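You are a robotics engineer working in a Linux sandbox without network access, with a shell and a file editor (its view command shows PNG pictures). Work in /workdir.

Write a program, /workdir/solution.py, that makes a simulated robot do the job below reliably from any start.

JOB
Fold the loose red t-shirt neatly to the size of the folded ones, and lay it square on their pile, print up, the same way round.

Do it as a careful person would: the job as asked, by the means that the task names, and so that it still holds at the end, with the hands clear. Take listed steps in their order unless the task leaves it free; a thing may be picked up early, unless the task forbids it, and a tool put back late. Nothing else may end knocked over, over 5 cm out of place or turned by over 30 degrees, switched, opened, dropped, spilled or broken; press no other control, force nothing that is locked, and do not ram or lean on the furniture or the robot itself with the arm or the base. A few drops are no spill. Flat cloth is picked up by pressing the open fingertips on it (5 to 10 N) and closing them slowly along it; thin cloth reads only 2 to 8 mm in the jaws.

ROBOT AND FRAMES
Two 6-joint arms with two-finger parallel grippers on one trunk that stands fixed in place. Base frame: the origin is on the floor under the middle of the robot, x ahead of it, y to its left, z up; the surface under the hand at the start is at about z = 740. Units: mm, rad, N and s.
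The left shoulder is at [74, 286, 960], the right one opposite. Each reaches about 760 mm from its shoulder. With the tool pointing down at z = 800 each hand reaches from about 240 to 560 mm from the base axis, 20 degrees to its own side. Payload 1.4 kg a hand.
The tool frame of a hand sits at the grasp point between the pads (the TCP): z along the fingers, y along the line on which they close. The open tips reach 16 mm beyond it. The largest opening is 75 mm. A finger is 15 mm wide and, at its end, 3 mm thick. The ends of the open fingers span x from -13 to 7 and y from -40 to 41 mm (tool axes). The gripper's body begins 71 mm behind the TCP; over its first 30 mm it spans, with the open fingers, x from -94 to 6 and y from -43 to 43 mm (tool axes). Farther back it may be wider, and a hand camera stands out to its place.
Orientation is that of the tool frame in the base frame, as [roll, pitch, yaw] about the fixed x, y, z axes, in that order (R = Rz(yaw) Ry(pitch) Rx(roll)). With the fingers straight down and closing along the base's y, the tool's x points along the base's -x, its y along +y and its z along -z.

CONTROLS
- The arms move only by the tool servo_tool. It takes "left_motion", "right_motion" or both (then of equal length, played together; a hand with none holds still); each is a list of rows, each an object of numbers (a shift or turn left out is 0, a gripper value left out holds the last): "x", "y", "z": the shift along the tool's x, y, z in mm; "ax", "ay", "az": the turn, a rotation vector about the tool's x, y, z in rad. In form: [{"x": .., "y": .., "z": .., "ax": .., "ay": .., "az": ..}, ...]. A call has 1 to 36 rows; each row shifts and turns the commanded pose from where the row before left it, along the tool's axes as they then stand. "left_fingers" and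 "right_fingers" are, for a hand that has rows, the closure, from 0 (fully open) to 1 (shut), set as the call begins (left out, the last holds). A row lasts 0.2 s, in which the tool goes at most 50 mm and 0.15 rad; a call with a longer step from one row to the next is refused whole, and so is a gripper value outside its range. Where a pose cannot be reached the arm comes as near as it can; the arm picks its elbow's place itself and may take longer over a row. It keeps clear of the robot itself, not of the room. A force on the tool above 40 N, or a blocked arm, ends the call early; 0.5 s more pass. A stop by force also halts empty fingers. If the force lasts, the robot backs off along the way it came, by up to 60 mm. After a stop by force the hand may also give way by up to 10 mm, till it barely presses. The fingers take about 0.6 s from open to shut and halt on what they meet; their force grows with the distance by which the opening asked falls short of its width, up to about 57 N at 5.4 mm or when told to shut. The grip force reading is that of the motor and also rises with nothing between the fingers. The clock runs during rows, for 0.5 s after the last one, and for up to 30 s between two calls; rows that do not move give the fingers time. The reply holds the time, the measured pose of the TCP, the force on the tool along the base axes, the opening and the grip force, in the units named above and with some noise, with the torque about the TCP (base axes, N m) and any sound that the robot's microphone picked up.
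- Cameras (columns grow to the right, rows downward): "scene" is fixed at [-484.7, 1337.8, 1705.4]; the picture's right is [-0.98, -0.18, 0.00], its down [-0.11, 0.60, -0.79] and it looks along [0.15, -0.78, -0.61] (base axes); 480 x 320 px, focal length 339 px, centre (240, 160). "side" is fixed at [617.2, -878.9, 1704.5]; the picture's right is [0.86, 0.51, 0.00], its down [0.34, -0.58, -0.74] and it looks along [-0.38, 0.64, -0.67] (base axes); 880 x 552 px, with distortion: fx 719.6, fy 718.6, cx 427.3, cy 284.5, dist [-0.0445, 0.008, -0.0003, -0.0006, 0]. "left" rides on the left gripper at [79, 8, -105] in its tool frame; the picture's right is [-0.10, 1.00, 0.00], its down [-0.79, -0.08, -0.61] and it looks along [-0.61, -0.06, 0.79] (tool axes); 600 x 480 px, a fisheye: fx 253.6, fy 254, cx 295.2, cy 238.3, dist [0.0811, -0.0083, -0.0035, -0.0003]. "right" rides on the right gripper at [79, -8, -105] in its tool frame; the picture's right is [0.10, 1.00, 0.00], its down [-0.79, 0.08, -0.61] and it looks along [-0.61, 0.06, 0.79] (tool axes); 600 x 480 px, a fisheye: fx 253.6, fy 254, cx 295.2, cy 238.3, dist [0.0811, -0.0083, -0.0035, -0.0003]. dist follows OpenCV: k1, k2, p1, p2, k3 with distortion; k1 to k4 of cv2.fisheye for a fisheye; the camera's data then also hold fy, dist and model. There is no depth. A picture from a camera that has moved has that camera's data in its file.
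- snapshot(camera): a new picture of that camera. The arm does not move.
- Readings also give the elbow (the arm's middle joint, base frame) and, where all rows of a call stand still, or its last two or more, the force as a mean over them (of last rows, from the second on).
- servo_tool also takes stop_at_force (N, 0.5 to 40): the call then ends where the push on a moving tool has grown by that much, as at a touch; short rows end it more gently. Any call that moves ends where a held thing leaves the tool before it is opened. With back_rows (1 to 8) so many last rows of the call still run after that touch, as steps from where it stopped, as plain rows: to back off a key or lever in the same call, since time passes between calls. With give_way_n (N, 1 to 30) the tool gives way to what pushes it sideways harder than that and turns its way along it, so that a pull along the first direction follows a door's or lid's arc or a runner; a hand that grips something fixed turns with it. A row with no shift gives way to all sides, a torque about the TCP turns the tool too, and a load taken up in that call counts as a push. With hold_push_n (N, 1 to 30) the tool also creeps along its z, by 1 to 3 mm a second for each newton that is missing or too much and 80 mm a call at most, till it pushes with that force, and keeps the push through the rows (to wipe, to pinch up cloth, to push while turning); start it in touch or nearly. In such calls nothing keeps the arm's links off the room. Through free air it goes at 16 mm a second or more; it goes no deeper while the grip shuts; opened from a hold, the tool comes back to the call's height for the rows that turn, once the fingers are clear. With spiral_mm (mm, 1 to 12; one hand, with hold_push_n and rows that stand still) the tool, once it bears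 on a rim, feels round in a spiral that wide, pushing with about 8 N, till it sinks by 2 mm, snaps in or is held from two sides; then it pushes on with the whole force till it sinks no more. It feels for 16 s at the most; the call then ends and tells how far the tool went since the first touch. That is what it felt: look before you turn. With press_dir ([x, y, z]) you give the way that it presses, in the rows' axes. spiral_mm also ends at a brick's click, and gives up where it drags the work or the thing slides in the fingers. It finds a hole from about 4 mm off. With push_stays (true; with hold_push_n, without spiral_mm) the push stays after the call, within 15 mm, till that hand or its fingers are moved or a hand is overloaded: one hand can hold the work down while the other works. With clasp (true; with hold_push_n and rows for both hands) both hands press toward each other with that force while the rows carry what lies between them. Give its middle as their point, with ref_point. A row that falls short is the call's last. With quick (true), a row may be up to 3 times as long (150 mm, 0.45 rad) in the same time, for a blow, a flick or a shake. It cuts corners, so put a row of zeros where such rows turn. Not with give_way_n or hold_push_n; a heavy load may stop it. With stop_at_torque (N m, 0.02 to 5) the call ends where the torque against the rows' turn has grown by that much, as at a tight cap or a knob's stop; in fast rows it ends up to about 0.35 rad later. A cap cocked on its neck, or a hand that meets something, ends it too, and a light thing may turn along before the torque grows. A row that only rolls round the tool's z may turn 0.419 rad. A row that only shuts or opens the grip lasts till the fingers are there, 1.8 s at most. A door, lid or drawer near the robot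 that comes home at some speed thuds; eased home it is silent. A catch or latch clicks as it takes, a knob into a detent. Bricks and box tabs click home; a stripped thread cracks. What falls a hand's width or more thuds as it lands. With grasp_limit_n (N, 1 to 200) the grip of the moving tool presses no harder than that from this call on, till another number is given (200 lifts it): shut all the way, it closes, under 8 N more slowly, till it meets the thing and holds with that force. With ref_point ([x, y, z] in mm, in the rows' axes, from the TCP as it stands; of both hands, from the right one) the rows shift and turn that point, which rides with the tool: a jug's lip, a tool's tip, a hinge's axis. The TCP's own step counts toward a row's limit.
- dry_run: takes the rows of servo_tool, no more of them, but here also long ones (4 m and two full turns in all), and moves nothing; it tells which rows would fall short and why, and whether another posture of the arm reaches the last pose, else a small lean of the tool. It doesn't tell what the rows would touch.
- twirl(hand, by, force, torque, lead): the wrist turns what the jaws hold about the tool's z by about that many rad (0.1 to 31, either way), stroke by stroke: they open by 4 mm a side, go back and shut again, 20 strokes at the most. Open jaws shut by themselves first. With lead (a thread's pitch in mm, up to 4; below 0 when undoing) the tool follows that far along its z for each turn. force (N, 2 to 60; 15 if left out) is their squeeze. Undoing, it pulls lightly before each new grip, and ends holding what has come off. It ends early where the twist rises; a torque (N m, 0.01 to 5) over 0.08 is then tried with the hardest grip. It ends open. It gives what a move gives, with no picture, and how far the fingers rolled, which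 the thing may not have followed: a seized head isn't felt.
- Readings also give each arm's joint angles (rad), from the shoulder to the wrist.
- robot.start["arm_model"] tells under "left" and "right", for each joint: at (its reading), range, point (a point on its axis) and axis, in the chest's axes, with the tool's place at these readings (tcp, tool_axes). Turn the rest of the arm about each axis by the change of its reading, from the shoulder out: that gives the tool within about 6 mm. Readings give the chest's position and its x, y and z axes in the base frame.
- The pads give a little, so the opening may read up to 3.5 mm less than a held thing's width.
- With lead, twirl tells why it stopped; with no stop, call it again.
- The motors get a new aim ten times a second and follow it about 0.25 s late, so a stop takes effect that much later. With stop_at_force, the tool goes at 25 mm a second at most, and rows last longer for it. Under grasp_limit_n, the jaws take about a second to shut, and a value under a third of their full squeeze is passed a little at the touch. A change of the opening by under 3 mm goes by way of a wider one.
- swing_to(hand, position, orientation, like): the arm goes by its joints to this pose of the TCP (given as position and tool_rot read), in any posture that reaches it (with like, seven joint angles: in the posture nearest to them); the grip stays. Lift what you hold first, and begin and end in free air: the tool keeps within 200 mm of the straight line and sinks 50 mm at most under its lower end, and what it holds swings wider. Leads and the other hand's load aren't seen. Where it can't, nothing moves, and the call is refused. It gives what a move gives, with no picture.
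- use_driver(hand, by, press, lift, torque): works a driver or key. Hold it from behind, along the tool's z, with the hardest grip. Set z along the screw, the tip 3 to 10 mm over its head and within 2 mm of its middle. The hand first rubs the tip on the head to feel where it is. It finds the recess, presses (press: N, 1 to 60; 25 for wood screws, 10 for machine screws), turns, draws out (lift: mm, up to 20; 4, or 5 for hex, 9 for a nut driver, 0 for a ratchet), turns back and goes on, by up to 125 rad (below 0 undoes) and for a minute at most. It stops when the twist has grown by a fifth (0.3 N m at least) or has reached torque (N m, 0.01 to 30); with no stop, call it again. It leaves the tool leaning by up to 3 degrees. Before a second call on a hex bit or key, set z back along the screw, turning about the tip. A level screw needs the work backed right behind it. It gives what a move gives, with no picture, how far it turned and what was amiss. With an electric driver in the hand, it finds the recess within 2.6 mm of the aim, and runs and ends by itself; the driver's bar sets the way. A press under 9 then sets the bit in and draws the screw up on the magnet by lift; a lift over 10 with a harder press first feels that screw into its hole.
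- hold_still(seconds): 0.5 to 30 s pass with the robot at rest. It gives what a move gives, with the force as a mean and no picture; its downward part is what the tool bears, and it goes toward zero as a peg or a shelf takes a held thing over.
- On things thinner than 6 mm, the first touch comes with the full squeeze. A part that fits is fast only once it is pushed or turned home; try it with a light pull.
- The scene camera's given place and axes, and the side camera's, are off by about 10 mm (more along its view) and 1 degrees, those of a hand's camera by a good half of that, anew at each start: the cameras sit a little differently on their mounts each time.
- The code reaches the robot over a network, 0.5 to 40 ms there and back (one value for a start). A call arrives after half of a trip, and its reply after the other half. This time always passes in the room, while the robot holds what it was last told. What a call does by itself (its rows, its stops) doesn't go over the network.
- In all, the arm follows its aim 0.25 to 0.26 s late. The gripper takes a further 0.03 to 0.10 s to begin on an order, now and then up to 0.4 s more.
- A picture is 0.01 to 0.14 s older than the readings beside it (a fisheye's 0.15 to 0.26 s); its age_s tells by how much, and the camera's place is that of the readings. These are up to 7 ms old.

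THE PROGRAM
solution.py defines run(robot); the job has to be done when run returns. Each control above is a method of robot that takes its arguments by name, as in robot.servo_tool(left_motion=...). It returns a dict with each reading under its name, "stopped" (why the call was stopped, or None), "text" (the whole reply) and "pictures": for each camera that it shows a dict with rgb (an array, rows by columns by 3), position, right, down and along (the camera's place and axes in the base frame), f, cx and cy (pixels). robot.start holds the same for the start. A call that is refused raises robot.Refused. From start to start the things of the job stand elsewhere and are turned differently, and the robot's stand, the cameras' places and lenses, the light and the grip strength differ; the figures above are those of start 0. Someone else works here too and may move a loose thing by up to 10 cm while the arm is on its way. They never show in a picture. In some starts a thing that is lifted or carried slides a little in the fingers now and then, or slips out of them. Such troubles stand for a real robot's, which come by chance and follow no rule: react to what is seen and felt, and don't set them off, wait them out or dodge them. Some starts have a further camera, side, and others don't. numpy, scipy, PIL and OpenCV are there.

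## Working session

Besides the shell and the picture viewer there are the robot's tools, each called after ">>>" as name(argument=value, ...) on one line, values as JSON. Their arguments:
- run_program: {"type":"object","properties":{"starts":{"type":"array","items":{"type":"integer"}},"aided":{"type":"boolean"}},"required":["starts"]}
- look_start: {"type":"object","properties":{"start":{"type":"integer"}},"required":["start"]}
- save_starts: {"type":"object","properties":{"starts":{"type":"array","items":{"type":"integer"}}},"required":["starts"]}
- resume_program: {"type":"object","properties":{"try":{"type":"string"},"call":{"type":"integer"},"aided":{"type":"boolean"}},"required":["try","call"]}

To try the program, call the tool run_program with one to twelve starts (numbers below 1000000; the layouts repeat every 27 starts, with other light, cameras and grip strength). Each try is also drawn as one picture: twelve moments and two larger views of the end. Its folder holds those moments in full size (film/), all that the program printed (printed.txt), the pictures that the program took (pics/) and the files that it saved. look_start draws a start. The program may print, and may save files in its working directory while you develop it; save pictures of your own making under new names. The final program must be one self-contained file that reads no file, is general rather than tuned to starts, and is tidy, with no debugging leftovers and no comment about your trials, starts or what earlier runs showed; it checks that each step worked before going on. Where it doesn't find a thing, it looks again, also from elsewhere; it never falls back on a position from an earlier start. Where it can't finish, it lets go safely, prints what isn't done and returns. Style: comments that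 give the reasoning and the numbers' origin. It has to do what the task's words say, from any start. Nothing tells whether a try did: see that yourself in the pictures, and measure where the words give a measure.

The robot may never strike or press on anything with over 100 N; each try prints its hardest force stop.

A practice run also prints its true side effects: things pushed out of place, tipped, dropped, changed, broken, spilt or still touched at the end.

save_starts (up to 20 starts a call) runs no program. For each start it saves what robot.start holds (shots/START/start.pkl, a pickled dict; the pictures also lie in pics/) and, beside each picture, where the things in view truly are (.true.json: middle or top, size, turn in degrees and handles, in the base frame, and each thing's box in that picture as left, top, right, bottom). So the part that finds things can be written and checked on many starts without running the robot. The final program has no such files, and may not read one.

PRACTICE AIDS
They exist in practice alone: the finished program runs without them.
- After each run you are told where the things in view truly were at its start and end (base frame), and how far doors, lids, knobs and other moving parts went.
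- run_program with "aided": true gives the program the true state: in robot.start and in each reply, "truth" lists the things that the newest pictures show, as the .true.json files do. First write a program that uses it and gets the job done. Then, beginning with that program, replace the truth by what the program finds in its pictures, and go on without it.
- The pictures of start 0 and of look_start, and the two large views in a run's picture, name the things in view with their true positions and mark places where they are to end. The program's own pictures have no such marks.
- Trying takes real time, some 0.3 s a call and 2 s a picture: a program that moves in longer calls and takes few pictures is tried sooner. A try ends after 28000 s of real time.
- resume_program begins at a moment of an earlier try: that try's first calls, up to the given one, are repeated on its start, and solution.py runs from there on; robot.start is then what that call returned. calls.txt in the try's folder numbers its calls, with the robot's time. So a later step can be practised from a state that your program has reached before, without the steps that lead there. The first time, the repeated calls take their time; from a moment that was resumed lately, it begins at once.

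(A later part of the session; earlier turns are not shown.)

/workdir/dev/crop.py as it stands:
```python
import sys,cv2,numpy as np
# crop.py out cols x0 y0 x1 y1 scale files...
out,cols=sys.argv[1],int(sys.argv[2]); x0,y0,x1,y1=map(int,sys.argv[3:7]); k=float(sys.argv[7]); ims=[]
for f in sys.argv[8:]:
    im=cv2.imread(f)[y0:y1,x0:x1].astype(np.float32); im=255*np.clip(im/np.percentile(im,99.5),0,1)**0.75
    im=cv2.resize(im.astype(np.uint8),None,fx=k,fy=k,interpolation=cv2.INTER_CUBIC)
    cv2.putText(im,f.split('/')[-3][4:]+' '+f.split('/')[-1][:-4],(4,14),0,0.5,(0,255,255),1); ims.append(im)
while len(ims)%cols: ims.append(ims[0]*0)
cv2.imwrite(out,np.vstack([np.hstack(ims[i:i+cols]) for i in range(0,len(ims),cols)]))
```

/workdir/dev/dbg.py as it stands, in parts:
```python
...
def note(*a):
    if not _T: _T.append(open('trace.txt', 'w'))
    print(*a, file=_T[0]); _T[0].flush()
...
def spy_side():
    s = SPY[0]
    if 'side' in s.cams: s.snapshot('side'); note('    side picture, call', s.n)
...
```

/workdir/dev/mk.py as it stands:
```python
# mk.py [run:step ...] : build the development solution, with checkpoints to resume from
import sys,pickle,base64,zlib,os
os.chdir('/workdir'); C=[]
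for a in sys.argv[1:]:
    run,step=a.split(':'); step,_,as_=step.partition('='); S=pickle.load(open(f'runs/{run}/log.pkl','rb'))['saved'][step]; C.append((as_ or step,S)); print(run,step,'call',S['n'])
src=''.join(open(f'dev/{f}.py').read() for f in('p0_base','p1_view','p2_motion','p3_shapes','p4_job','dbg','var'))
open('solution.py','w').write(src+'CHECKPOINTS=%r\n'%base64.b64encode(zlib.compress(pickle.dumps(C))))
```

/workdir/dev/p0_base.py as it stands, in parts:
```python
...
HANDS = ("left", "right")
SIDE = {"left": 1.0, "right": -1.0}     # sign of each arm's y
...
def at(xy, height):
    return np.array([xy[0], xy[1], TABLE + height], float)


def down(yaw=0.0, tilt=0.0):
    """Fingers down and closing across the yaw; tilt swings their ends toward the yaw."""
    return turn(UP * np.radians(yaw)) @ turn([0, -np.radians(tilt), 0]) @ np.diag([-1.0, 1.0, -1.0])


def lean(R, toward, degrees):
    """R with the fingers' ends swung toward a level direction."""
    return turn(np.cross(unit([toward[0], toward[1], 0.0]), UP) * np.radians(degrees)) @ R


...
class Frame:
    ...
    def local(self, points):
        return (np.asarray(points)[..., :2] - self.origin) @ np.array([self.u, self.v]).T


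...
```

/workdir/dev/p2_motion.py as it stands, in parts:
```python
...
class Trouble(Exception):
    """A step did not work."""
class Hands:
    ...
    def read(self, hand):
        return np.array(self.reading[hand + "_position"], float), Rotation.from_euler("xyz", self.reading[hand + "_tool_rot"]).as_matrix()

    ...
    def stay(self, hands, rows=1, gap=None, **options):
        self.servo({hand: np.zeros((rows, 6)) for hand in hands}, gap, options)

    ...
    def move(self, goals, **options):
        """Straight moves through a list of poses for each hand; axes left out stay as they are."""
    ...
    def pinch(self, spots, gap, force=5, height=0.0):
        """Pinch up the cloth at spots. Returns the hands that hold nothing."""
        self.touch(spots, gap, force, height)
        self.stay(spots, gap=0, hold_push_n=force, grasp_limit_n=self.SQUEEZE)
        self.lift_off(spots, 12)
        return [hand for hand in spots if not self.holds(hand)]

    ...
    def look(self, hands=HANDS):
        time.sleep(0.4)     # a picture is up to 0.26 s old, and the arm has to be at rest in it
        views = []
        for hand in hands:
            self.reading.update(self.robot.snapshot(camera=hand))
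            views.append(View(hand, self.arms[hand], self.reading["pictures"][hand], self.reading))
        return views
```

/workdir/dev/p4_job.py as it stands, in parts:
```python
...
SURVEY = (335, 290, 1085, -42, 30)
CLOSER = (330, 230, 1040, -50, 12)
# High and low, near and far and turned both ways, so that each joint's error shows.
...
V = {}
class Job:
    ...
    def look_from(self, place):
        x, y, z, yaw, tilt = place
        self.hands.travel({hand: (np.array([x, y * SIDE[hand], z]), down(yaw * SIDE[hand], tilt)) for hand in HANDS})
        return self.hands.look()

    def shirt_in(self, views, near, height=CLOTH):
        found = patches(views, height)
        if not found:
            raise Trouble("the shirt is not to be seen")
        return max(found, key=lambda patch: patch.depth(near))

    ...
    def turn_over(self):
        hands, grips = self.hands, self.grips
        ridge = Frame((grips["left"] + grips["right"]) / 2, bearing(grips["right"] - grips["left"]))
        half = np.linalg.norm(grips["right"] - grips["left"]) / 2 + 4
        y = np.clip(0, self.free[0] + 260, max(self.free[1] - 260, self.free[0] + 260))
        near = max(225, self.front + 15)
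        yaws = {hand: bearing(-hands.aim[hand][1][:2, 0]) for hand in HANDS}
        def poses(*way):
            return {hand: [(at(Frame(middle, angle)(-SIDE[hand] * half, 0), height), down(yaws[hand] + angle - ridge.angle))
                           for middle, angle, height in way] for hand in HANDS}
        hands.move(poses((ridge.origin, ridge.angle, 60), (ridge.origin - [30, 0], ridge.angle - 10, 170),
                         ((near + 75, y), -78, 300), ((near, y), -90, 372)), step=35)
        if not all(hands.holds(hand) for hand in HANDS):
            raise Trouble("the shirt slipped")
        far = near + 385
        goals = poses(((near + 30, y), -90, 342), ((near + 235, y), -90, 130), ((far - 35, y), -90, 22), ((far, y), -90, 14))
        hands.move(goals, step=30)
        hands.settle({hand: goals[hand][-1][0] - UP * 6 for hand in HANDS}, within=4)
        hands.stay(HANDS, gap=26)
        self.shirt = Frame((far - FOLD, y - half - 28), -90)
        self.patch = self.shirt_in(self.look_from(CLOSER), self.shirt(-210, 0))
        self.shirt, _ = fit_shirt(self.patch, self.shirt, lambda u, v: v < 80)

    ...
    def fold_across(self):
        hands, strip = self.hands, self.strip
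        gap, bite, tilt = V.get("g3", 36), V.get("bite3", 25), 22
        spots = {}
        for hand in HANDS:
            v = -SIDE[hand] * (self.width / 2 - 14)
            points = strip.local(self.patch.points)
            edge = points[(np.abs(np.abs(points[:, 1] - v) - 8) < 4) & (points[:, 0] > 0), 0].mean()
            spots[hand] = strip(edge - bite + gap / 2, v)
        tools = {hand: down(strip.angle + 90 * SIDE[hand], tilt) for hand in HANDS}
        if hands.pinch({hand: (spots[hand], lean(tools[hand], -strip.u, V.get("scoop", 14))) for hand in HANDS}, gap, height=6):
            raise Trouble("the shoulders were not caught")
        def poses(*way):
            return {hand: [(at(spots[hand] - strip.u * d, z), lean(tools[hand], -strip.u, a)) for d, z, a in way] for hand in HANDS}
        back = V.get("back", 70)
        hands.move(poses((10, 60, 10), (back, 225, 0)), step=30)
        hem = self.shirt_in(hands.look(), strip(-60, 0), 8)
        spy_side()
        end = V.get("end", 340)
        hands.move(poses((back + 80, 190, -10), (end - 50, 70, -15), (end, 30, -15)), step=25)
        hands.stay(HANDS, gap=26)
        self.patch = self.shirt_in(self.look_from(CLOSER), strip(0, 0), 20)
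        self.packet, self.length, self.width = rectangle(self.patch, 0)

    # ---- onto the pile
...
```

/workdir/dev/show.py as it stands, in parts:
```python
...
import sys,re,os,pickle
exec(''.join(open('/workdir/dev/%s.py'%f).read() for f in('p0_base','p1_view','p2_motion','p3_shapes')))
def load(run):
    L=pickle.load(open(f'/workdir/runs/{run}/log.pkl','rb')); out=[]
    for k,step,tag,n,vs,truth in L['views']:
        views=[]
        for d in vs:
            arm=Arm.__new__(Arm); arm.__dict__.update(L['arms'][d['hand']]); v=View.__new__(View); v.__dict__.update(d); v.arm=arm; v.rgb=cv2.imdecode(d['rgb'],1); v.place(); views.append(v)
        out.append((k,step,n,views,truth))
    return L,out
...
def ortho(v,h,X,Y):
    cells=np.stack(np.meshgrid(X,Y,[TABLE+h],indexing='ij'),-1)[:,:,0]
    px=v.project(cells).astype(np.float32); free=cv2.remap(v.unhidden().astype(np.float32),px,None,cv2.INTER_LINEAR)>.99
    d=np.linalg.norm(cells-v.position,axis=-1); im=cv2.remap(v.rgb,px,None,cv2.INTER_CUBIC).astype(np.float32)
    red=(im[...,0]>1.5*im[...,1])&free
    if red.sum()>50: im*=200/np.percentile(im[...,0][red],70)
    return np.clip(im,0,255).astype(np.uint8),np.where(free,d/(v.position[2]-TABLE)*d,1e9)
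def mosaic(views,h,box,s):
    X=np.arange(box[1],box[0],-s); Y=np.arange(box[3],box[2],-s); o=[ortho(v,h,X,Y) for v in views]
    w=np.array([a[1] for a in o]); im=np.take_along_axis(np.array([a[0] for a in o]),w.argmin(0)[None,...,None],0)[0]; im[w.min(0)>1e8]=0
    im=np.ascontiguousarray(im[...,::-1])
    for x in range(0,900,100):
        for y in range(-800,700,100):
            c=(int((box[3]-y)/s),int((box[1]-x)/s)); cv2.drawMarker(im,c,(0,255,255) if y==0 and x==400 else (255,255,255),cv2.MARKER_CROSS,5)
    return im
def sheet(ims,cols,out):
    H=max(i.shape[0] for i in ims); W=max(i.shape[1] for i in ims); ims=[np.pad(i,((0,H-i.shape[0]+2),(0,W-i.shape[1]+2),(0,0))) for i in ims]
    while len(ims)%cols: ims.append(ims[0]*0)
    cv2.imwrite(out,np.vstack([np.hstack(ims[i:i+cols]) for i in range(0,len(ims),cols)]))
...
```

View /workdir/view/a.png

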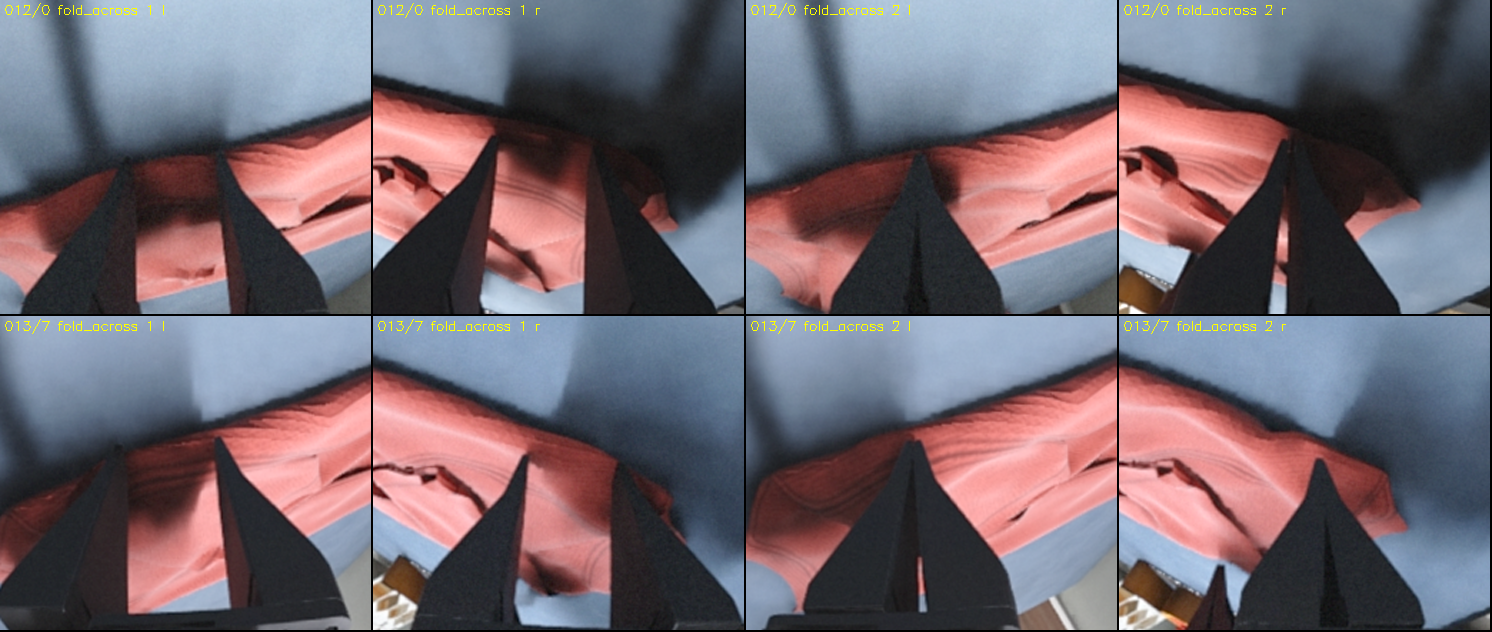

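```bash
cd /workdir; python3 - <<'EOF'
s=open('dev/p4_job.py').read()
s=s.replace('''            v = -SIDE[hand] * (self.width / 2 - 14)
            points = strip.local(self.patch.points)
            edge = points[(np.abs(np.abs(points[:, 1] - v) - 8) < 4) & (points[:, 0] > 0), 0].mean()
            spots[hand] = strip(edge - bite + gap / 2, v)
''','''            points = strip.local(self.patch.points)
            side = points[points[:, 0] > self.length / 2 - 70, 1] * -SIDE[hand]
            v = -SIDE[hand] * (np.percentile(side, 90) - V.get("inset", 20))
            spots[hand] = strip(points[np.abs(points[:, 1] - v) < 4, 0].max() - bite + gap / 2, v)
''')
open('dev/p4_job.py','w').write(s)
EOF
python3 dev/mk.py 011_start0:fold_across 011_start7:fold_across
```

```text
011_start0 fold_across call 101
011_start7 fold_across call 104
```

>>> resume_program(try="011_start0", call=101, aided=true)

```text
start 0: the program ran to its end; ended at 135 s after 16 calls; force stops 0; side effects: none; picture: runs/014_start0/film.png
truly, at the start (base frame, mm): red t-shirt middle [416.0, -30.0, 744.0], its own corners (two of the hem, then the upper outer ends) [[177.0, 99.0, 756.0], [415.0, -131.0, 749.0], [579.0, -242.0, 743.0], [469.0, 28.0, 748.0]], the middle of its top edge [601.0, 24.0, 742.0], 82% lying open; red tape gun middle [355.0, 385.0, 769.0], turned 0.0 degrees; folded red t-shirt middle [400.0, -462.0, 771.0], turned -73.0 degrees; folded red t-shirt middle [409.0, -451.0, 750.0], turned -75.0 degrees
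truly, at the end (base frame, mm): red t-shirt middle [446.0, 5.0, 747.0], its own corners (two of the hem, then the upper outer ends) [[678.0, 83.0, 752.0], [657.0, 6.0, 753.0], [317.0, 61.0, 747.0], [359.0, -40.0, 761.0]], the middle of its top edge [249.0, -6.0, 742.0], 53% lying open; red tape gun middle [355.0, 385.0, 769.0], turned 0.0 degrees; folded red t-shirt middle [400.0, -462.0, 771.0], turned -73.0 degrees; folded red t-shirt middle [409.0, -451.0, 750.0], turned -75.0 degrees
fold_across Traceback (most recent call last):
  File "solution.py", line 1002, in run
    getattr(job, step)()
    ~~~~~~~~~~~~~~~~~~^^
  File "solution.py", line 859, in fold_across
    raise Trouble("the shoulders were not caught")
<run_path>.Trouble: the shoulders were not caught
```

```bash
cd /workdir; r=014_start0; grep -v '^resumed' runs/$r/trace.txt | cut -c1-200
```

```text
layout 0 {}
== fold_across after call 101
102 t=122.2 r=   3 fold_across.pinch.touch.travel | l n8 [275  66  32] off[ 4 -7  9] F[1 0 1] g35.8 | r n8 [263 -71  28] off[0 6 6] F[ 0 -1  1] g35.8 
103 t=123.0 r=   6 fold_across.pinch.touch.settle | l n1 [271  72  21] off[ 3 -7  8] F[ 0 -1  1] g35.8 | r n1 [262 -76  19] off[-2  6  4] F[-1  0  1] g35.8 
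104 t=125.1 r=  19 fold_across.pinch.touch.stay.stay | l n8 [271  71   8] off[ 3 -8 -5] F[-3  3  7] g35.8 | r n8 [261 -76  11] off[-2  6 -5] F[-2 -2  5] g35.8 
107 t=129.1 r=  65 fold_across.pinch.stay.stay | l n1 [276  65   5] off[  8 -13  -8] F[-1  2  4] g0.0 | r n1 [268 -69   8] off[ 4 13 -7] F[-1 -1  5] g3.2 
108 t=129.8 r=  75 fold_across.pinch.lift_off | l n1 [271  73  15] off[ 3 -6 -1] F[ 0  0 -2] g0.0 | r n1 [264 -74  20] off[0 7 1] F[-1  0 -1] g2.9 
Traceback (most recent call last):
  File "solution.py", line 1002, in run
    getattr(job, step)()
    ~~~~~~~~~~~~~~~~~~^^
  File "solution.py", line 859, in fold_across
    raise Trouble("the shoulders were not caught")
<run_path>.Trouble: the shoulders were not caught

111 t=131.2 r=  89 stay.stay | l n1 [271  72  17] off[ 0 -1 -2] F[ 0  0 -1] g40.0 | r n1 [262 -76  20] off[-2 -1 -3] F[ 1  0 -1] g40.0 
    side picture, call 114
115 t=134.1 r=  99 look_from.travel | l n8 [332 225 301] off[ 2 -5  1] F[ 0  1 -1] g40.0 | r n8 [ 329 -228  298] off[-1  2 -2] F[-1  0  1] g40.0 
```

```bash
cd /workdir; RAW=1 CROP=220,130,380,270 python3 dev/show.py a 4 0.36 'fold_across [12]' 014_start0; BOX=200,420,-130,130 H=8 python3 dev/show.py b 2 0.5 'turn_strip' 011_start0 011_start7
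```

```text
(no output)
```

View /workdir/view/a.png

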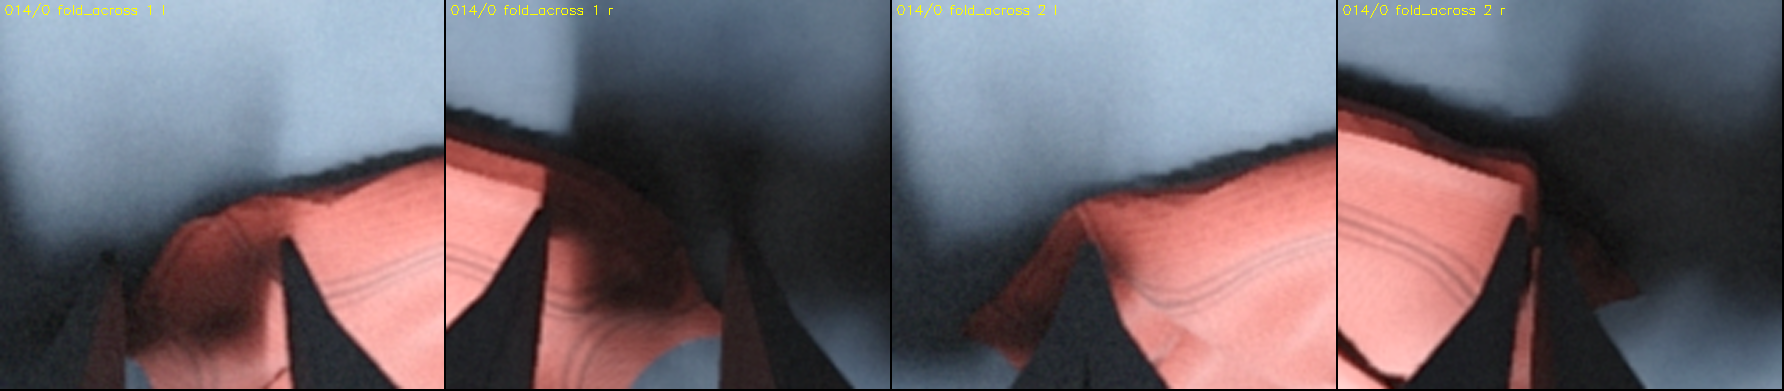

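View /workdir/view/b.png

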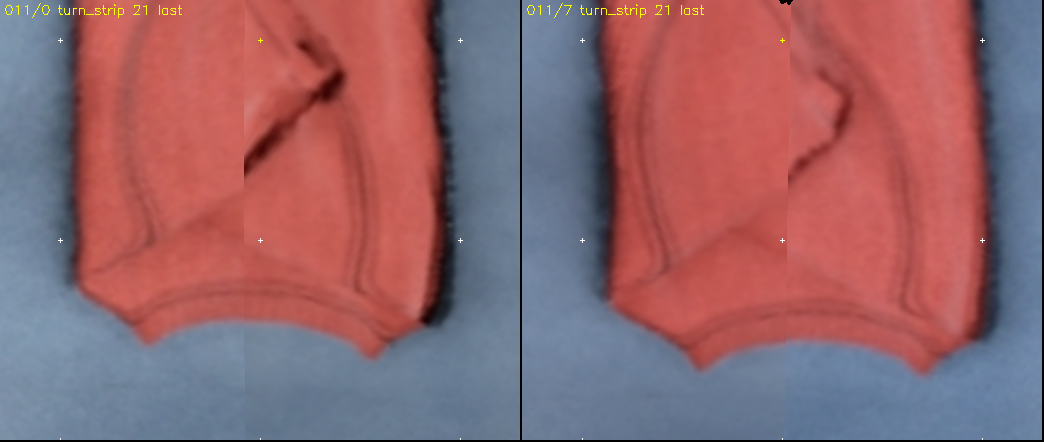

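```bash
cd /workdir; python3 - <<'EOF'
s=open('dev/p4_job.py').read()
s=s.replace('''            raise Trouble("the shoulders were not caught")''','''            note("gap says not caught")''')
s=s.replace('''        hands.move(poses((10, 60, 10), (back, 225, 0)), step=30)
''','''        hands.move(poses((10, 60, 10)), step=30)
        hands.look()
        hands.move(poses((back, 225, 0)), step=30)
''')
open('dev/p4_job.py','w').write(s)
EOF
python3 dev/mk.py 011_start0:fold_across 011_start7:fold_across
```

```text
011_start0 fold_across call 101
011_start7 fold_across call 104
```

>>> resume_program(try="011_start0", call=101, aided=true)

```text
start 0: the program ran to its end; ended at 149 s after 28 calls; force stops 0; side effects: none; picture: runs/015_start0/film.png
truly, at the start (base frame, mm): red t-shirt middle [416.0, -30.0, 744.0], its own corners (two of the hem, then the upper outer ends) [[177.0, 99.0, 756.0], [415.0, -131.0, 749.0], [579.0, -242.0, 743.0], [469.0, 28.0, 748.0]], the middle of its top edge [601.0, 24.0, 742.0], 82% lying open; red tape gun middle [355.0, 385.0, 769.0], turned 0.0 degrees; folded red t-shirt middle [400.0, -462.0, 771.0], turned -73.0 degrees; folded red t-shirt middle [409.0, -451.0, 750.0], turned -75.0 degrees
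truly, at the end (base frame, mm): red t-shirt middle [490.0, -24.0, 753.0], its own corners (two of the hem, then the upper outer ends) [[618.0, 88.0, 753.0], [619.0, 6.0, 753.0], [516.0, 61.0, 752.0], [362.0, 5.0, 741.0]], the middle of its top edge [530.0, -84.0, 778.0], 36% lying open; folded red t-shirt middle [400.0, -462.0, 771.0], turned -73.0 degrees; folded red t-shirt middle [409.0, -451.0, 750.0], turned -75.0 degrees; red tape gun middle [355.0, 385.0, 769.0], turned 0.0 degrees
```

```bash
cd /workdir; r=015_start0; grep -v '^resumed' runs/$r/trace.txt | cut -c1-260 | tail -n +7; RAW=1 CROP=60,20,540,400 python3 dev/show.py a 4 1.05 'fold_across [2346]' $r
```

```text
108 t=130.0 r=  86 fold_across.pinch.lift_off | l n1 [272  73  15] off[ 4 -7 -2] F[ 0  0 -1] g0.0 | r n1 [262 -75  19] off[-1  7 -1] F[-1  0 -1] g2.9 
gap says not caught
109 t=130.9 r=  96 fold_across | l n2 [280  71  57] off[-1 -2 -3] F[ 0 -1  0] g0.0 | r n2 [273 -75  55] off[-1  2 -4] F[ 0  0 -1] g2.9 
112 t=133.1 r= 124 fold_across | l n6 [341  73 227] off[-1 -4  2] F[-2  1 -1] g0.0 | r n6 [334 -70 224] off[ 1  3 -1] F[-1 -1 -2] g2.9 
    side picture, call 115
116 t=137.2 r= 168 fold_across | l n14 [613  85  40] off[ 2 -6 10] F[-4  1  0] g0.0 | r n14 [600 -56  34] off[-3  3  4] F[-4 -1  1] g2.9 
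119 t=138.6 r= 184 fold_across.stay.stay | l n1 [613  85  38] off[ 2 -6  8] F[-2  0  0] g25.9 | r n1 [604 -55  35] off[1 4 6] F[-1 -1  0] g25.9 
    side picture, call 122
123 t=141.6 r= 213 fold_across.look_from.travel | l n10 [333 223 297] off[ 3 -7 -3] F[ 0 -1  0] g25.9 | r n10 [ 331 -226  295] off[ 1  4 -5] F[-1  1  0] g25.9 
    {'shirt': ([542.0, -206.0], -94.4), 'front': 112.0, 'free': [-347.0, 329.0], 'strip': ([467.0, 10.0], 183.0), 'length': 289.4, 'width': 212.7, 'packet': ([492.0, -19.0], 18.0)}
    TRUTH ('own_corners', [[618.0, 88.0, 753.0], [619.0, 6.0, 753.0], [516.0, 61.0, 752.0], [362.0, 5.0, 741.0]]) ('neck', [530.0, -84.0, 778.0]) ('top_z', 791.0)
== find_pile after call 125
126 t=143.8 r= 220 find_pile.look_down.travel | r n6 [ 428 -438  256] off[0 6 3] F[-3  2 -2] g74.9 
128 t=148.3 r= 226 find_pile.look_down.travel | r n17 [ 413 -473  251] off[ 1  3 -2] F[1 1 0] g74.9 
    {'shirt': ([542.0, -206.0], -94.4), 'front': 112.0, 'free': [-347.0, 329.0], 'strip': ([467.0, 10.0], 183.0), 'length': 289.4, 'width': 212.7, 'packet': ([492.0, -19.0], 18.0), 'pile': ([398.0, -467.0], 18.0), 'pile_size': [215.8, 182.2]}
    TRUTH ('own_corners', [[618.0, 88.0, 753.0], [619.0, 6.0, 753.0], [516.0, 61.0, 752.0], [362.0, 5.0, 741.0]]) ('neck', [530.0, -84.0, 778.0]) ('top_z', 791.0)
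```

View /workdir/view/a.png

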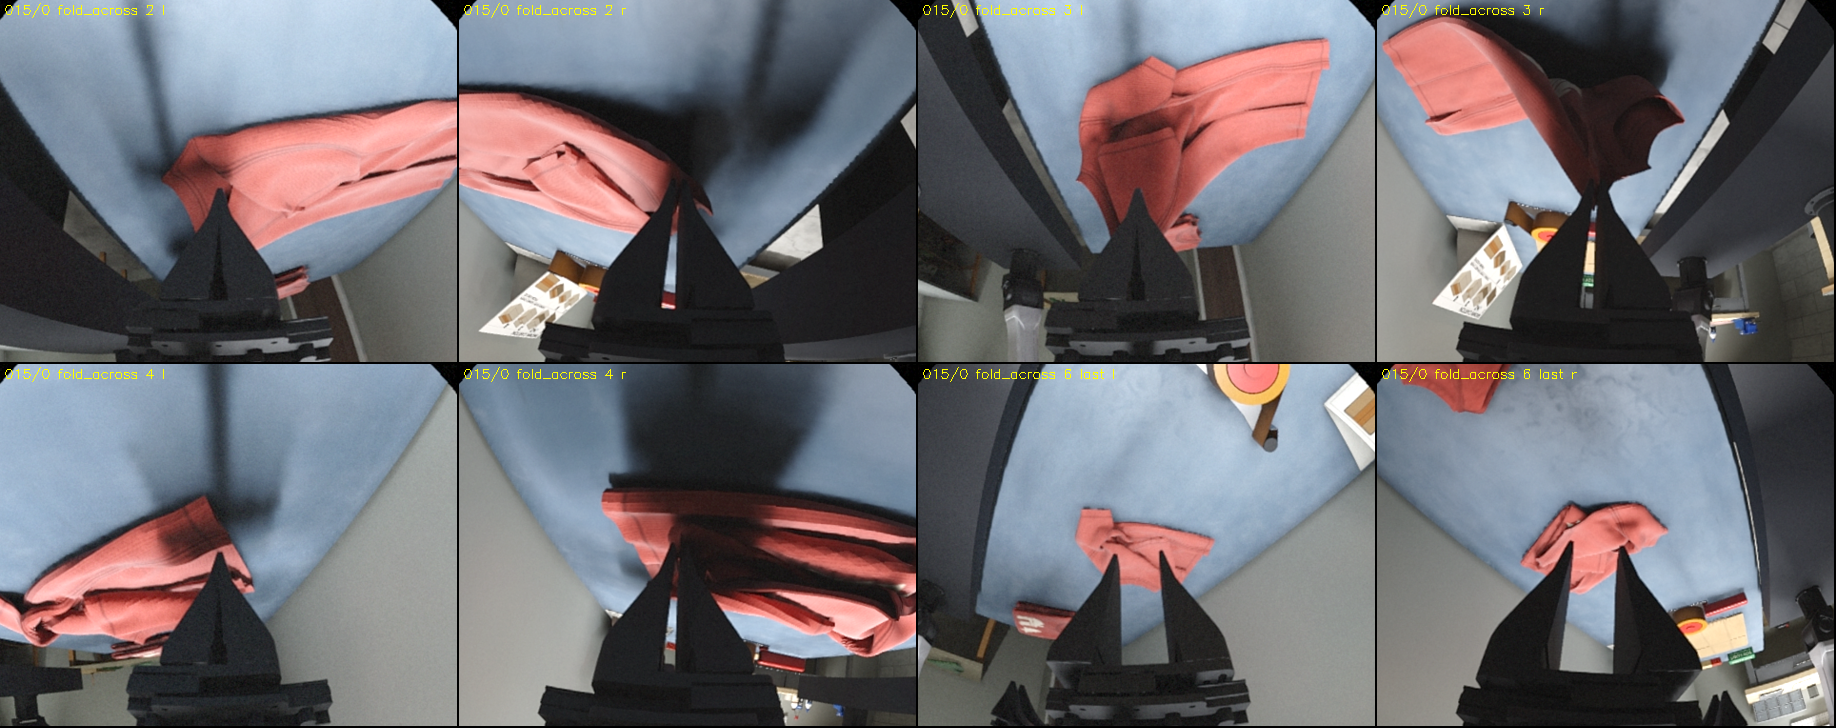

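```bash
cd /workdir; python3 - <<'EOF'
s=open('dev/p4_job.py').read()
a=s.index('        gap, bite, tilt = V.get("g3"'); b=s.index('        def poses(*way):\n            return {hand: [(at(spots[hand] - strip.u')
s=s[:a]+'''        spots, points = {}, strip.local(self.patch.points)
        tools = {hand: down(strip.angle + 90 * SIDE[hand], 24) for hand in HANDS}
        for hand in HANDS:
            side = points[points[:, 0] > self.length / 2 - 70, 1] * -SIDE[hand]
            v = -SIDE[hand] * (np.percentile(side, 90) - V.get("inset", 20))
            edge = points[np.abs(points[:, 1] - v) < 4, 0].max()
            for bite in V.get("bites", (26, 33, 40)):
                gap = bite + 9
                spots[hand] = strip(edge - bite + gap / 2, v)
                if not hands.pinch({hand: (spots[hand], lean(down(strip.angle + 90 * SIDE[hand]), -strip.u, V.get("scoop", 6)))}, gap, 7, height=4):
                    break
            else:
                raise Trouble("a shoulder was not caught")
            if hand == "left":
                hands.move({hand: [(at(spots[hand], 16), down(strip.angle + 90, 42))]})
'''+s[b:]
open('dev/p4_job.py','w').write(s)
EOF
python3 dev/mk.py 011_start0:fold_across 011_start7:fold_across
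```

```text
011_start0 fold_across call 101
011_start7 fold_across call 104
```

>>> resume_program(try="011_start0", call=101, aided=true)

```text
start 0: the program ran to its end; ended at 158 s after 34 calls; force stops 0; side effects: none; picture: runs/016_start0/film.png
truly, at the start (base frame, mm): red t-shirt middle [416.0, -30.0, 744.0], its own corners (two of the hem, then the upper outer ends) [[177.0, 99.0, 756.0], [415.0, -131.0, 749.0], [579.0, -242.0, 743.0], [469.0, 28.0, 748.0]], the middle of its top edge [601.0, 24.0, 742.0], 82% lying open; red tape gun middle [355.0, 385.0, 769.0], turned 0.0 degrees; folded red t-shirt middle [400.0, -462.0, 771.0], turned -73.0 degrees; folded red t-shirt middle [409.0, -451.0, 750.0], turned -75.0 degrees
truly, at the end (base frame, mm): red t-shirt middle [532.0, 20.0, 754.0], its own corners (two of the hem, then the upper outer ends) [[633.0, 75.0, 752.0], [610.0, 3.0, 746.0], [566.0, 51.0, 746.0], [510.0, 63.0, 746.0]], the middle of its top edge [649.0, 14.0, 746.0], 30% lying open; folded red t-shirt middle [400.0, -462.0, 771.0], turned -73.0 degrees; folded red t-shirt middle [409.0, -451.0, 750.0], turned -75.0 degrees; red tape gun middle [355.0, 385.0, 769.0], turned 0.0 degrees
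```

```bash
cd /workdir; r=016_start0; grep -v '^resumed' runs/$r/trace.txt | cut -c1-200 | grep -v 'settle\|travel\|side pic'; RAW=1 CROP=60,20,540,400 python3 dev/show.py a 4 1.05 'fold_across' $r
```

```text
layout 0 {}
== fold_across after call 101
104 t=125.0 r=  19 fold_across.pinch.touch.stay.stay | l n8 [275  71   3] off[ 5 -8 -8] F[-2  1  6] g34.9 
106 t=128.3 r=  53 fold_across.pinch.stay.stay | l n1 [283  72   3] off[12 -7 -8] F[0 0 7] g2.6 
107 t=129.0 r=  63 fold_across.pinch.lift_off | l n1 [275  78   8] off[ 5 -2 -7] F[0 0 0] g2.2 
108 t=130.7 r=  85 fold_across | l n6 [274  70  17] off[ 1 -4  1] F[ 1 -1  0] g2.2 
111 t=135.6 r= 140 fold_across.pinch.touch.stay.stay | r n8 [264 -75   4] off[-2  7 -9] F[-2  0  8] g34.9 
113 t=138.4 r= 176 fold_across.pinch.stay.stay | r n1 [271 -74   5] off[ 6  8 -8] F[-2  0  8] g4.8 
114 t=139.1 r= 185 fold_across.pinch.lift_off | r n1 [267 -79  12] off[ 1  3 -4] F[1 1 0] g4.5 
115 t=140.4 r= 198 fold_across | l n4 [279  74  57] off[-4  0 -3] F[ 0  1 -1] g2.2 | r n4 [273 -74  60] off[-1  2  0] F[ 0  1 -1] g4.5 
118 t=142.6 r= 221 fold_across | l n6 [341  75 225] off[-2 -2  0] F[-2  1 -1] g2.2 | r n6 [331 -74 225] off[-4 -1  0] F[-2 -1 -1] g4.5 
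122 t=146.5 r= 259 fold_across | l n14 [613  87  44] off[ 1 -4 14] F[ 2 -1  0] g2.2 | r n14 [604 -58  42] off[-1  1 12] F[1 1 1] g4.5 
125 t=148.0 r= 275 fold_across.stay.stay | l n1 [612  87  40] off[ 0 -4 10] F[ 0 -1  0] g26.2 | r n1 [604 -58  35] off[-1  1  6] F[1 0 0] g26.2 
    {'shirt': ([542.0, -206.0], -94.4), 'front': 112.0, 'free': [-347.0, 329.0], 'strip': ([467.0, 10.0], 183.0), 'length': 215.2, 'width': 228.3, 'packet': ([538.0, 26.0], 3.0)}
    TRUTH ('own_corners', [[633.0, 75.0, 752.0], [610.0, 3.0, 746.0], [566.0, 51.0, 746.0], [510.0, 63.0, 746.0]]) ('neck', [649.0, 14.0, 746.0]) ('top_z', 794.0)
== find_pile after call 131
    {'shirt': ([542.0, -206.0], -94.4), 'front': 112.0, 'free': [-347.0, 329.0], 'strip': ([467.0, 10.0], 183.0), 'length': 215.2, 'width': 228.3, 'packet': ([538.0, 26.0], 3.0), 'pile': ([398.0, -467
    TRUTH ('own_corners', [[633.0, 75.0, 752.0], [610.0, 3.0, 746.0], [566.0, 51.0, 746.0], [510.0, 63.0, 746.0]]) ('neck', [649.0, 14.0, 746.0]) ('top_z', 794.0)
```

View /workdir/view/a.png

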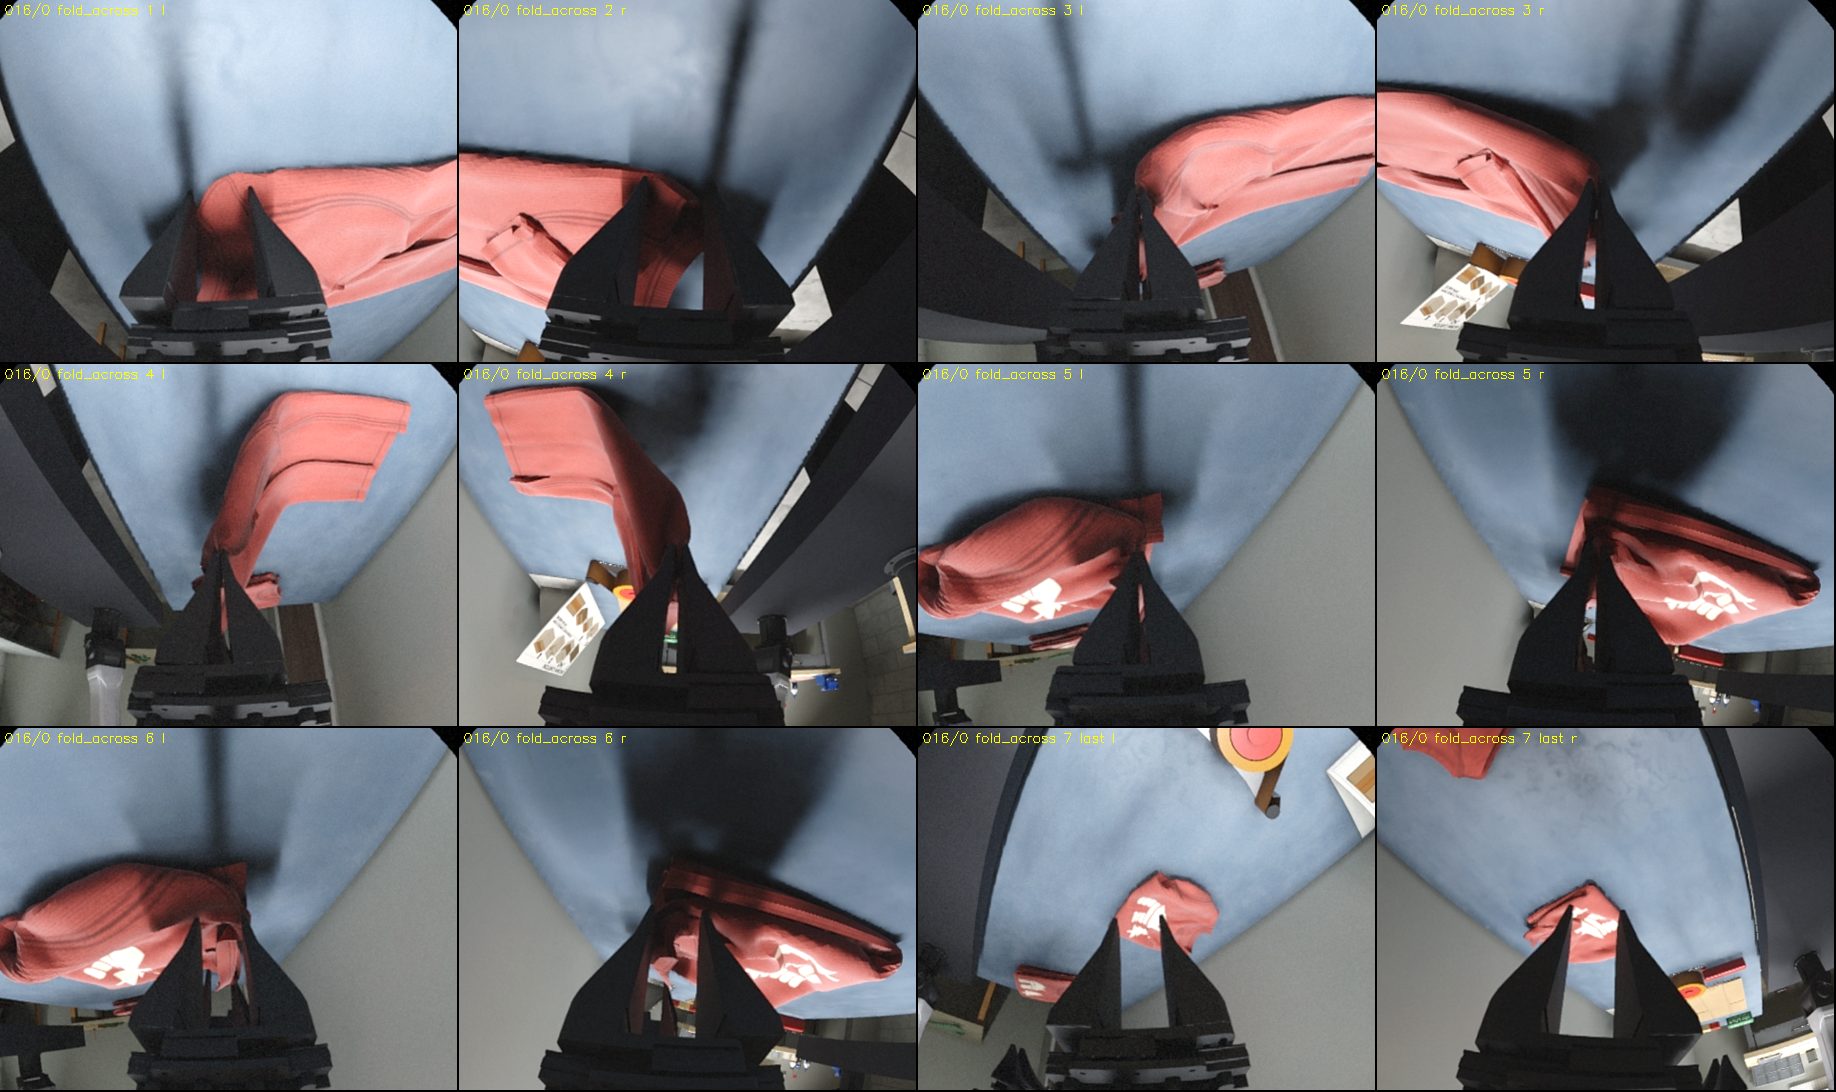

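```bash
cd /workdir; r=016_start0; BOX=380,720,-170,200 H=22 python3 dev/show.py b 1 0.6 'fold_across.*last' $r; ls runs/$r/pics | grep side; ls runs/$r/film; python3 dev/crop.py view/a.png 3 380 180 760 500 1.6 runs/$r/pics/*side.png; python3 - <<'EOF'
import cv2,numpy as np
a=cv2.imread('/workdir/view/a.png'); b=cv2.imread('/workdir/view/b.png'); b=cv2.resize(b,None,fx=a.shape[0]/b.shape[0],fy=a.shape[0]/b.shape[0]); cv2.imwrite('/workdir/view/a.png',np.hstack([a[:,:1216],b]) if a.shape[0]<600 else a)
EOF
```

```text
145_side.json
145_side.png
152_side.json
152_side.png
00_120s.png
01_120s.png
02_128s.png
03_128s.png
04_136s.png
05_136s.png
06_143s.png
07_143s.png
08_151s.png
09_151s.png
10_158s.png
11_158s.png
```

View /workdir/view/a.png

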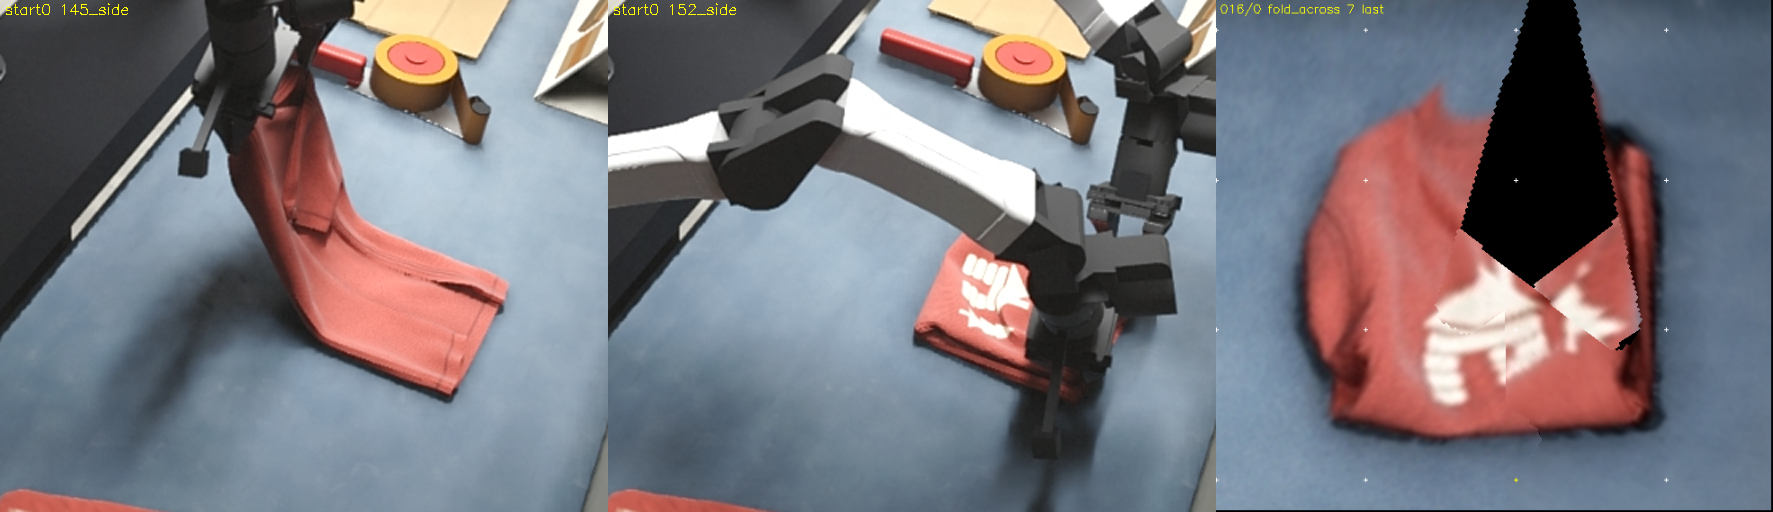

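```bash
cd /workdir; python3 - <<'EOF'
s=open('dev/p4_job.py').read()
s=s.replace('V.get("inset", 20)','V.get("inset", 14)').replace('V.get("bites", (26, 33, 40))','V.get("bites", (37, 43, 49))').replace('gap = bite + 9','gap = bite + 7')
a=s.index('        def poses(*way):\n            return {hand: [(at(spots[hand] - strip.u'); b=s.index('        hands.stay(HANDS, gap=26)\n        self.patch = self.shirt_in(self.look_from(CLOSER), strip(0, 0), 20)')
s=s[:a]+'''        def poses(*way):
            return {hand: [(at(spots[hand] - strip.u * d - SIDE[hand] * 5 * strip.v, z), lean(tools[hand], -strip.u, a)) for d, z, a in way] for hand in HANDS}
        way = V.get("way", [(10, 60, 10), (70, 225, 0), (150, 190, -10), (300, 70, -15), (355, 30, -15)])
        hands.move(poses(*way[:2]), step=V.get("step", 30))
        spy_side()
        hands.move(poses(*way[2:3]), step=V.get("step", 30))
        spy_side(); hands.look()
        hands.move(poses(*way[3:]), step=V.get("step", 30))
'''+s[b:]
s=s.replace('''        self.patch = self.shirt_in(self.look_from(CLOSER), strip(0, 0), 20)
''','''        self.patch = self.shirt_in(self.look_from(CLOSER), strip(0, 0), 20)
        spy_side()
''')
s=s.replace("CLOSER = (330, 230, 1040, -50, 12)","CLOSER = (380, 220, 1040, -50, 22)")
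open('dev/p4_job.py','w').write(s)
EOF
cat > dev/var.py <<'EOF'
PEEK = False; UNTIL = 'fold_across'
VARIANTS = {0: dict(), 7: dict(way=[(5, 45, 5), (90, 105, -10), (220, 110, -20), (340, 75, -15), (385, 30, -15)])}
EOF
cat > dev/sides.py <<'EOF'
# sides.py out cols scale runs... : side pictures cropped round a point (env AT=x,y,z R=mm), and the last plan view
import sys,glob,json,os,cv2,numpy as np; sys.path.insert(0,'/workdir/dev')
from show import *
out,cols,px=sys.argv[1],int(sys.argv[2]),int(sys.argv[3]); P=np.array([float(x) for x in os.environ.get('AT','480,0,800').split(',')]); R=float(os.environ.get('R',250)); ims=[]
for run in sys.argv[4:]:
    fs=sorted(glob.glob(f'/workdir/runs/{run}/pics/*_side.png')); fs=[f for f in fs if '/000_' not in f][-int(os.environ.get('N',99)):]
    for f in fs:
        c=json.load(open(f[:-4]+'.json')); d=P-c['position']; z=d@c['along']; u,v=c['cx']+c['f']*(d@c['right'])/z,c['cy']+c['f']*(d@c['down'])/z; r=c['f']*R/z
        im=cv2.warpAffine(cv2.imread(f),np.array([[1,0,r-u],[0,1,r-v]])*px/2/r,(px,px),flags=cv2.INTER_CUBIC); cv2.putText(im,run[:3]+'/'+run[9:]+' '+f[-12:-9],(4,14),0,0.45,(0,255,255),1); ims.append(im)
    if not os.environ.get('NOPLAN'):
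        L,looks=load(run); ims.append(mosaic(looks[-1][3],float(os.environ.get('H',25)),[P[0]-R*.8,P[0]+R*.8,P[1]-R*.8,P[1]+R*.8],1.6*R/px))
sheet(ims,cols,'/workdir/view/'+out+'.png')
EOF
python3 dev/mk.py 011_start0:fold_across 011_start7:fold_across
```

```text
011_start0 fold_across call 101
011_start7 fold_across call 104
```

>>> resume_program(try="011_start0", call=101, aided=true)

```text
start 0: the program ran to its end; ended at 158 s after 26 calls; force stops 0; side effects: none; picture: runs/017_start0/film.png
truly, at the start (base frame, mm): red t-shirt middle [416.0, -30.0, 744.0], its own corners (two of the hem, then the upper outer ends) [[177.0, 99.0, 756.0], [415.0, -131.0, 749.0], [579.0, -242.0, 743.0], [469.0, 28.0, 748.0]], the middle of its top edge [601.0, 24.0, 742.0], 82% lying open; red tape gun middle [355.0, 385.0, 769.0], turned 0.0 degrees; folded red t-shirt middle [400.0, -462.0, 771.0], turned -73.0 degrees; folded red t-shirt middle [409.0, -451.0, 750.0], turned -75.0 degrees
truly, at the end (base frame, mm): red t-shirt middle [431.0, 13.0, 747.0], its own corners (two of the hem, then the upper outer ends) [[662.0, 95.0, 753.0], [644.0, 16.0, 753.0], [299.0, 63.0, 748.0], [348.0, -31.0, 767.0]], the middle of its top edge [245.0, 15.0, 742.0], 53% lying open; red tape gun middle [355.0, 385.0, 769.0], turned 0.0 degrees; folded red t-shirt middle [400.0, -462.0, 771.0], turned -73.0 degrees; folded red t-shirt middle [409.0, -451.0, 750.0], turned -75.0 degrees
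fold_across Traceback (most recent call last):
  File "solution.py", line 1008, in run
    getattr(job, step)()
    ~~~~~~~~~~~~~~~~~~^^
  File "solution.py", line 862, in fold_across
    raise Trouble("a shoulder was not caught")
<run_path>.Trouble: a shoulder was not caught
```

>>> resume_program(try="011_start7", call=104, aided=true)

```text
start 7: the program ran to its end; ended at 154 s after 24 calls; force stops 0; side effects: none; picture: runs/018_start7/film.png
truly, at the start (base frame, mm): red t-shirt middle [378.0, -34.0, 744.0], its own corners (two of the hem, then the upper outer ends) [[235.0, 197.0, 756.0], [327.0, -121.0, 749.0], [416.0, -299.0, 743.0], [454.0, -9.0, 749.0]], the middle of its top edge [567.0, -78.0, 742.0], 81% lying open; folded red t-shirt middle [399.0, -470.0, 771.0], turned -94.0 degrees; folded red t-shirt middle [409.0, -471.0, 750.0], turned -97.0 degrees; red tape gun middle [356.0, 385.0, 769.0], turned 0.0 degrees
truly, at the end (base frame, mm): red t-shirt middle [589.0, 23.0, 752.0], its own corners (two of the hem, then the upper outer ends) [[670.0, 91.0, 749.0], [651.0, -1.0, 744.0], [664.0, 63.0, 749.0], [615.0, 19.0, 745.0]], the middle of its top edge [709.0, 16.0, 742.0], 31% lying open; red tape gun middle [356.0, 385.0, 769.0], turned 0.0 degrees; folded red t-shirt middle [399.0, -470.0, 771.0], turned -94.0 degrees; folded red t-shirt middle [409.0, -471.0, 750.0], turned -97.0 degrees
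```

```bash
cd /workdir; for r in 017_start0 018_start7; do grep 'lift_off\|TRUTH\|packet' runs/$r/trace.txt | cut -c1-230; done; AT=500,0,810 python3 dev/sides.py a 4 460 017_start0 018_start7
```

```text
106 t=128.5 r=  46 fold_across.pinch.lift_off | l n1 [287  83   9] off[ 8 -4 -6] F[1 0 0] g5.1 
113 t=139.3 r= 130 fold_across.pinch.lift_off | r n1 [266 -91  10] off[-9 -1 -4] F[ 1  0 -2] g0.0 
118 t=146.8 r= 230 fold_across.pinch.lift_off | r n1 [270 -89  10] off[ 3  2 -4] F[ 0  0 -1] g0.0 
123 t=154.7 r= 312 fold_across.pinch.lift_off | r n1 [273 -89  11] off[ 2  2 -4] F[ 0  0 -1] g0.0 
109 t=133.2 r=  81 fold_across.pinch.lift_off | l n1 [281  76   9] off[10 -3 -6] F[1 0 0] g5.0 
116 t=144.0 r= 208 fold_across.pinch.lift_off | r n1 [266 -98  13] off[ 2  3 -4] F[1 0 0] g3.2 
    {'shirt': ([546.0, -207.0], -93.7), 'front': 154.0, 'free': [-375.0, 325.1], 'strip': ([455.0, 6.0], 184.5), 'length': 227.4, 'width': 222.2, 'packet': ([594.0, 20.0], -3.0)}
    TRUTH ('own_corners', [[670.0, 91.0, 749.0], [651.0, -1.0, 744.0], [664.0, 63.0, 749.0], [615.0, 19.0, 745.0]]) ('neck', [709.0, 16.0, 742.0]) ('top_z', 784.0)
```

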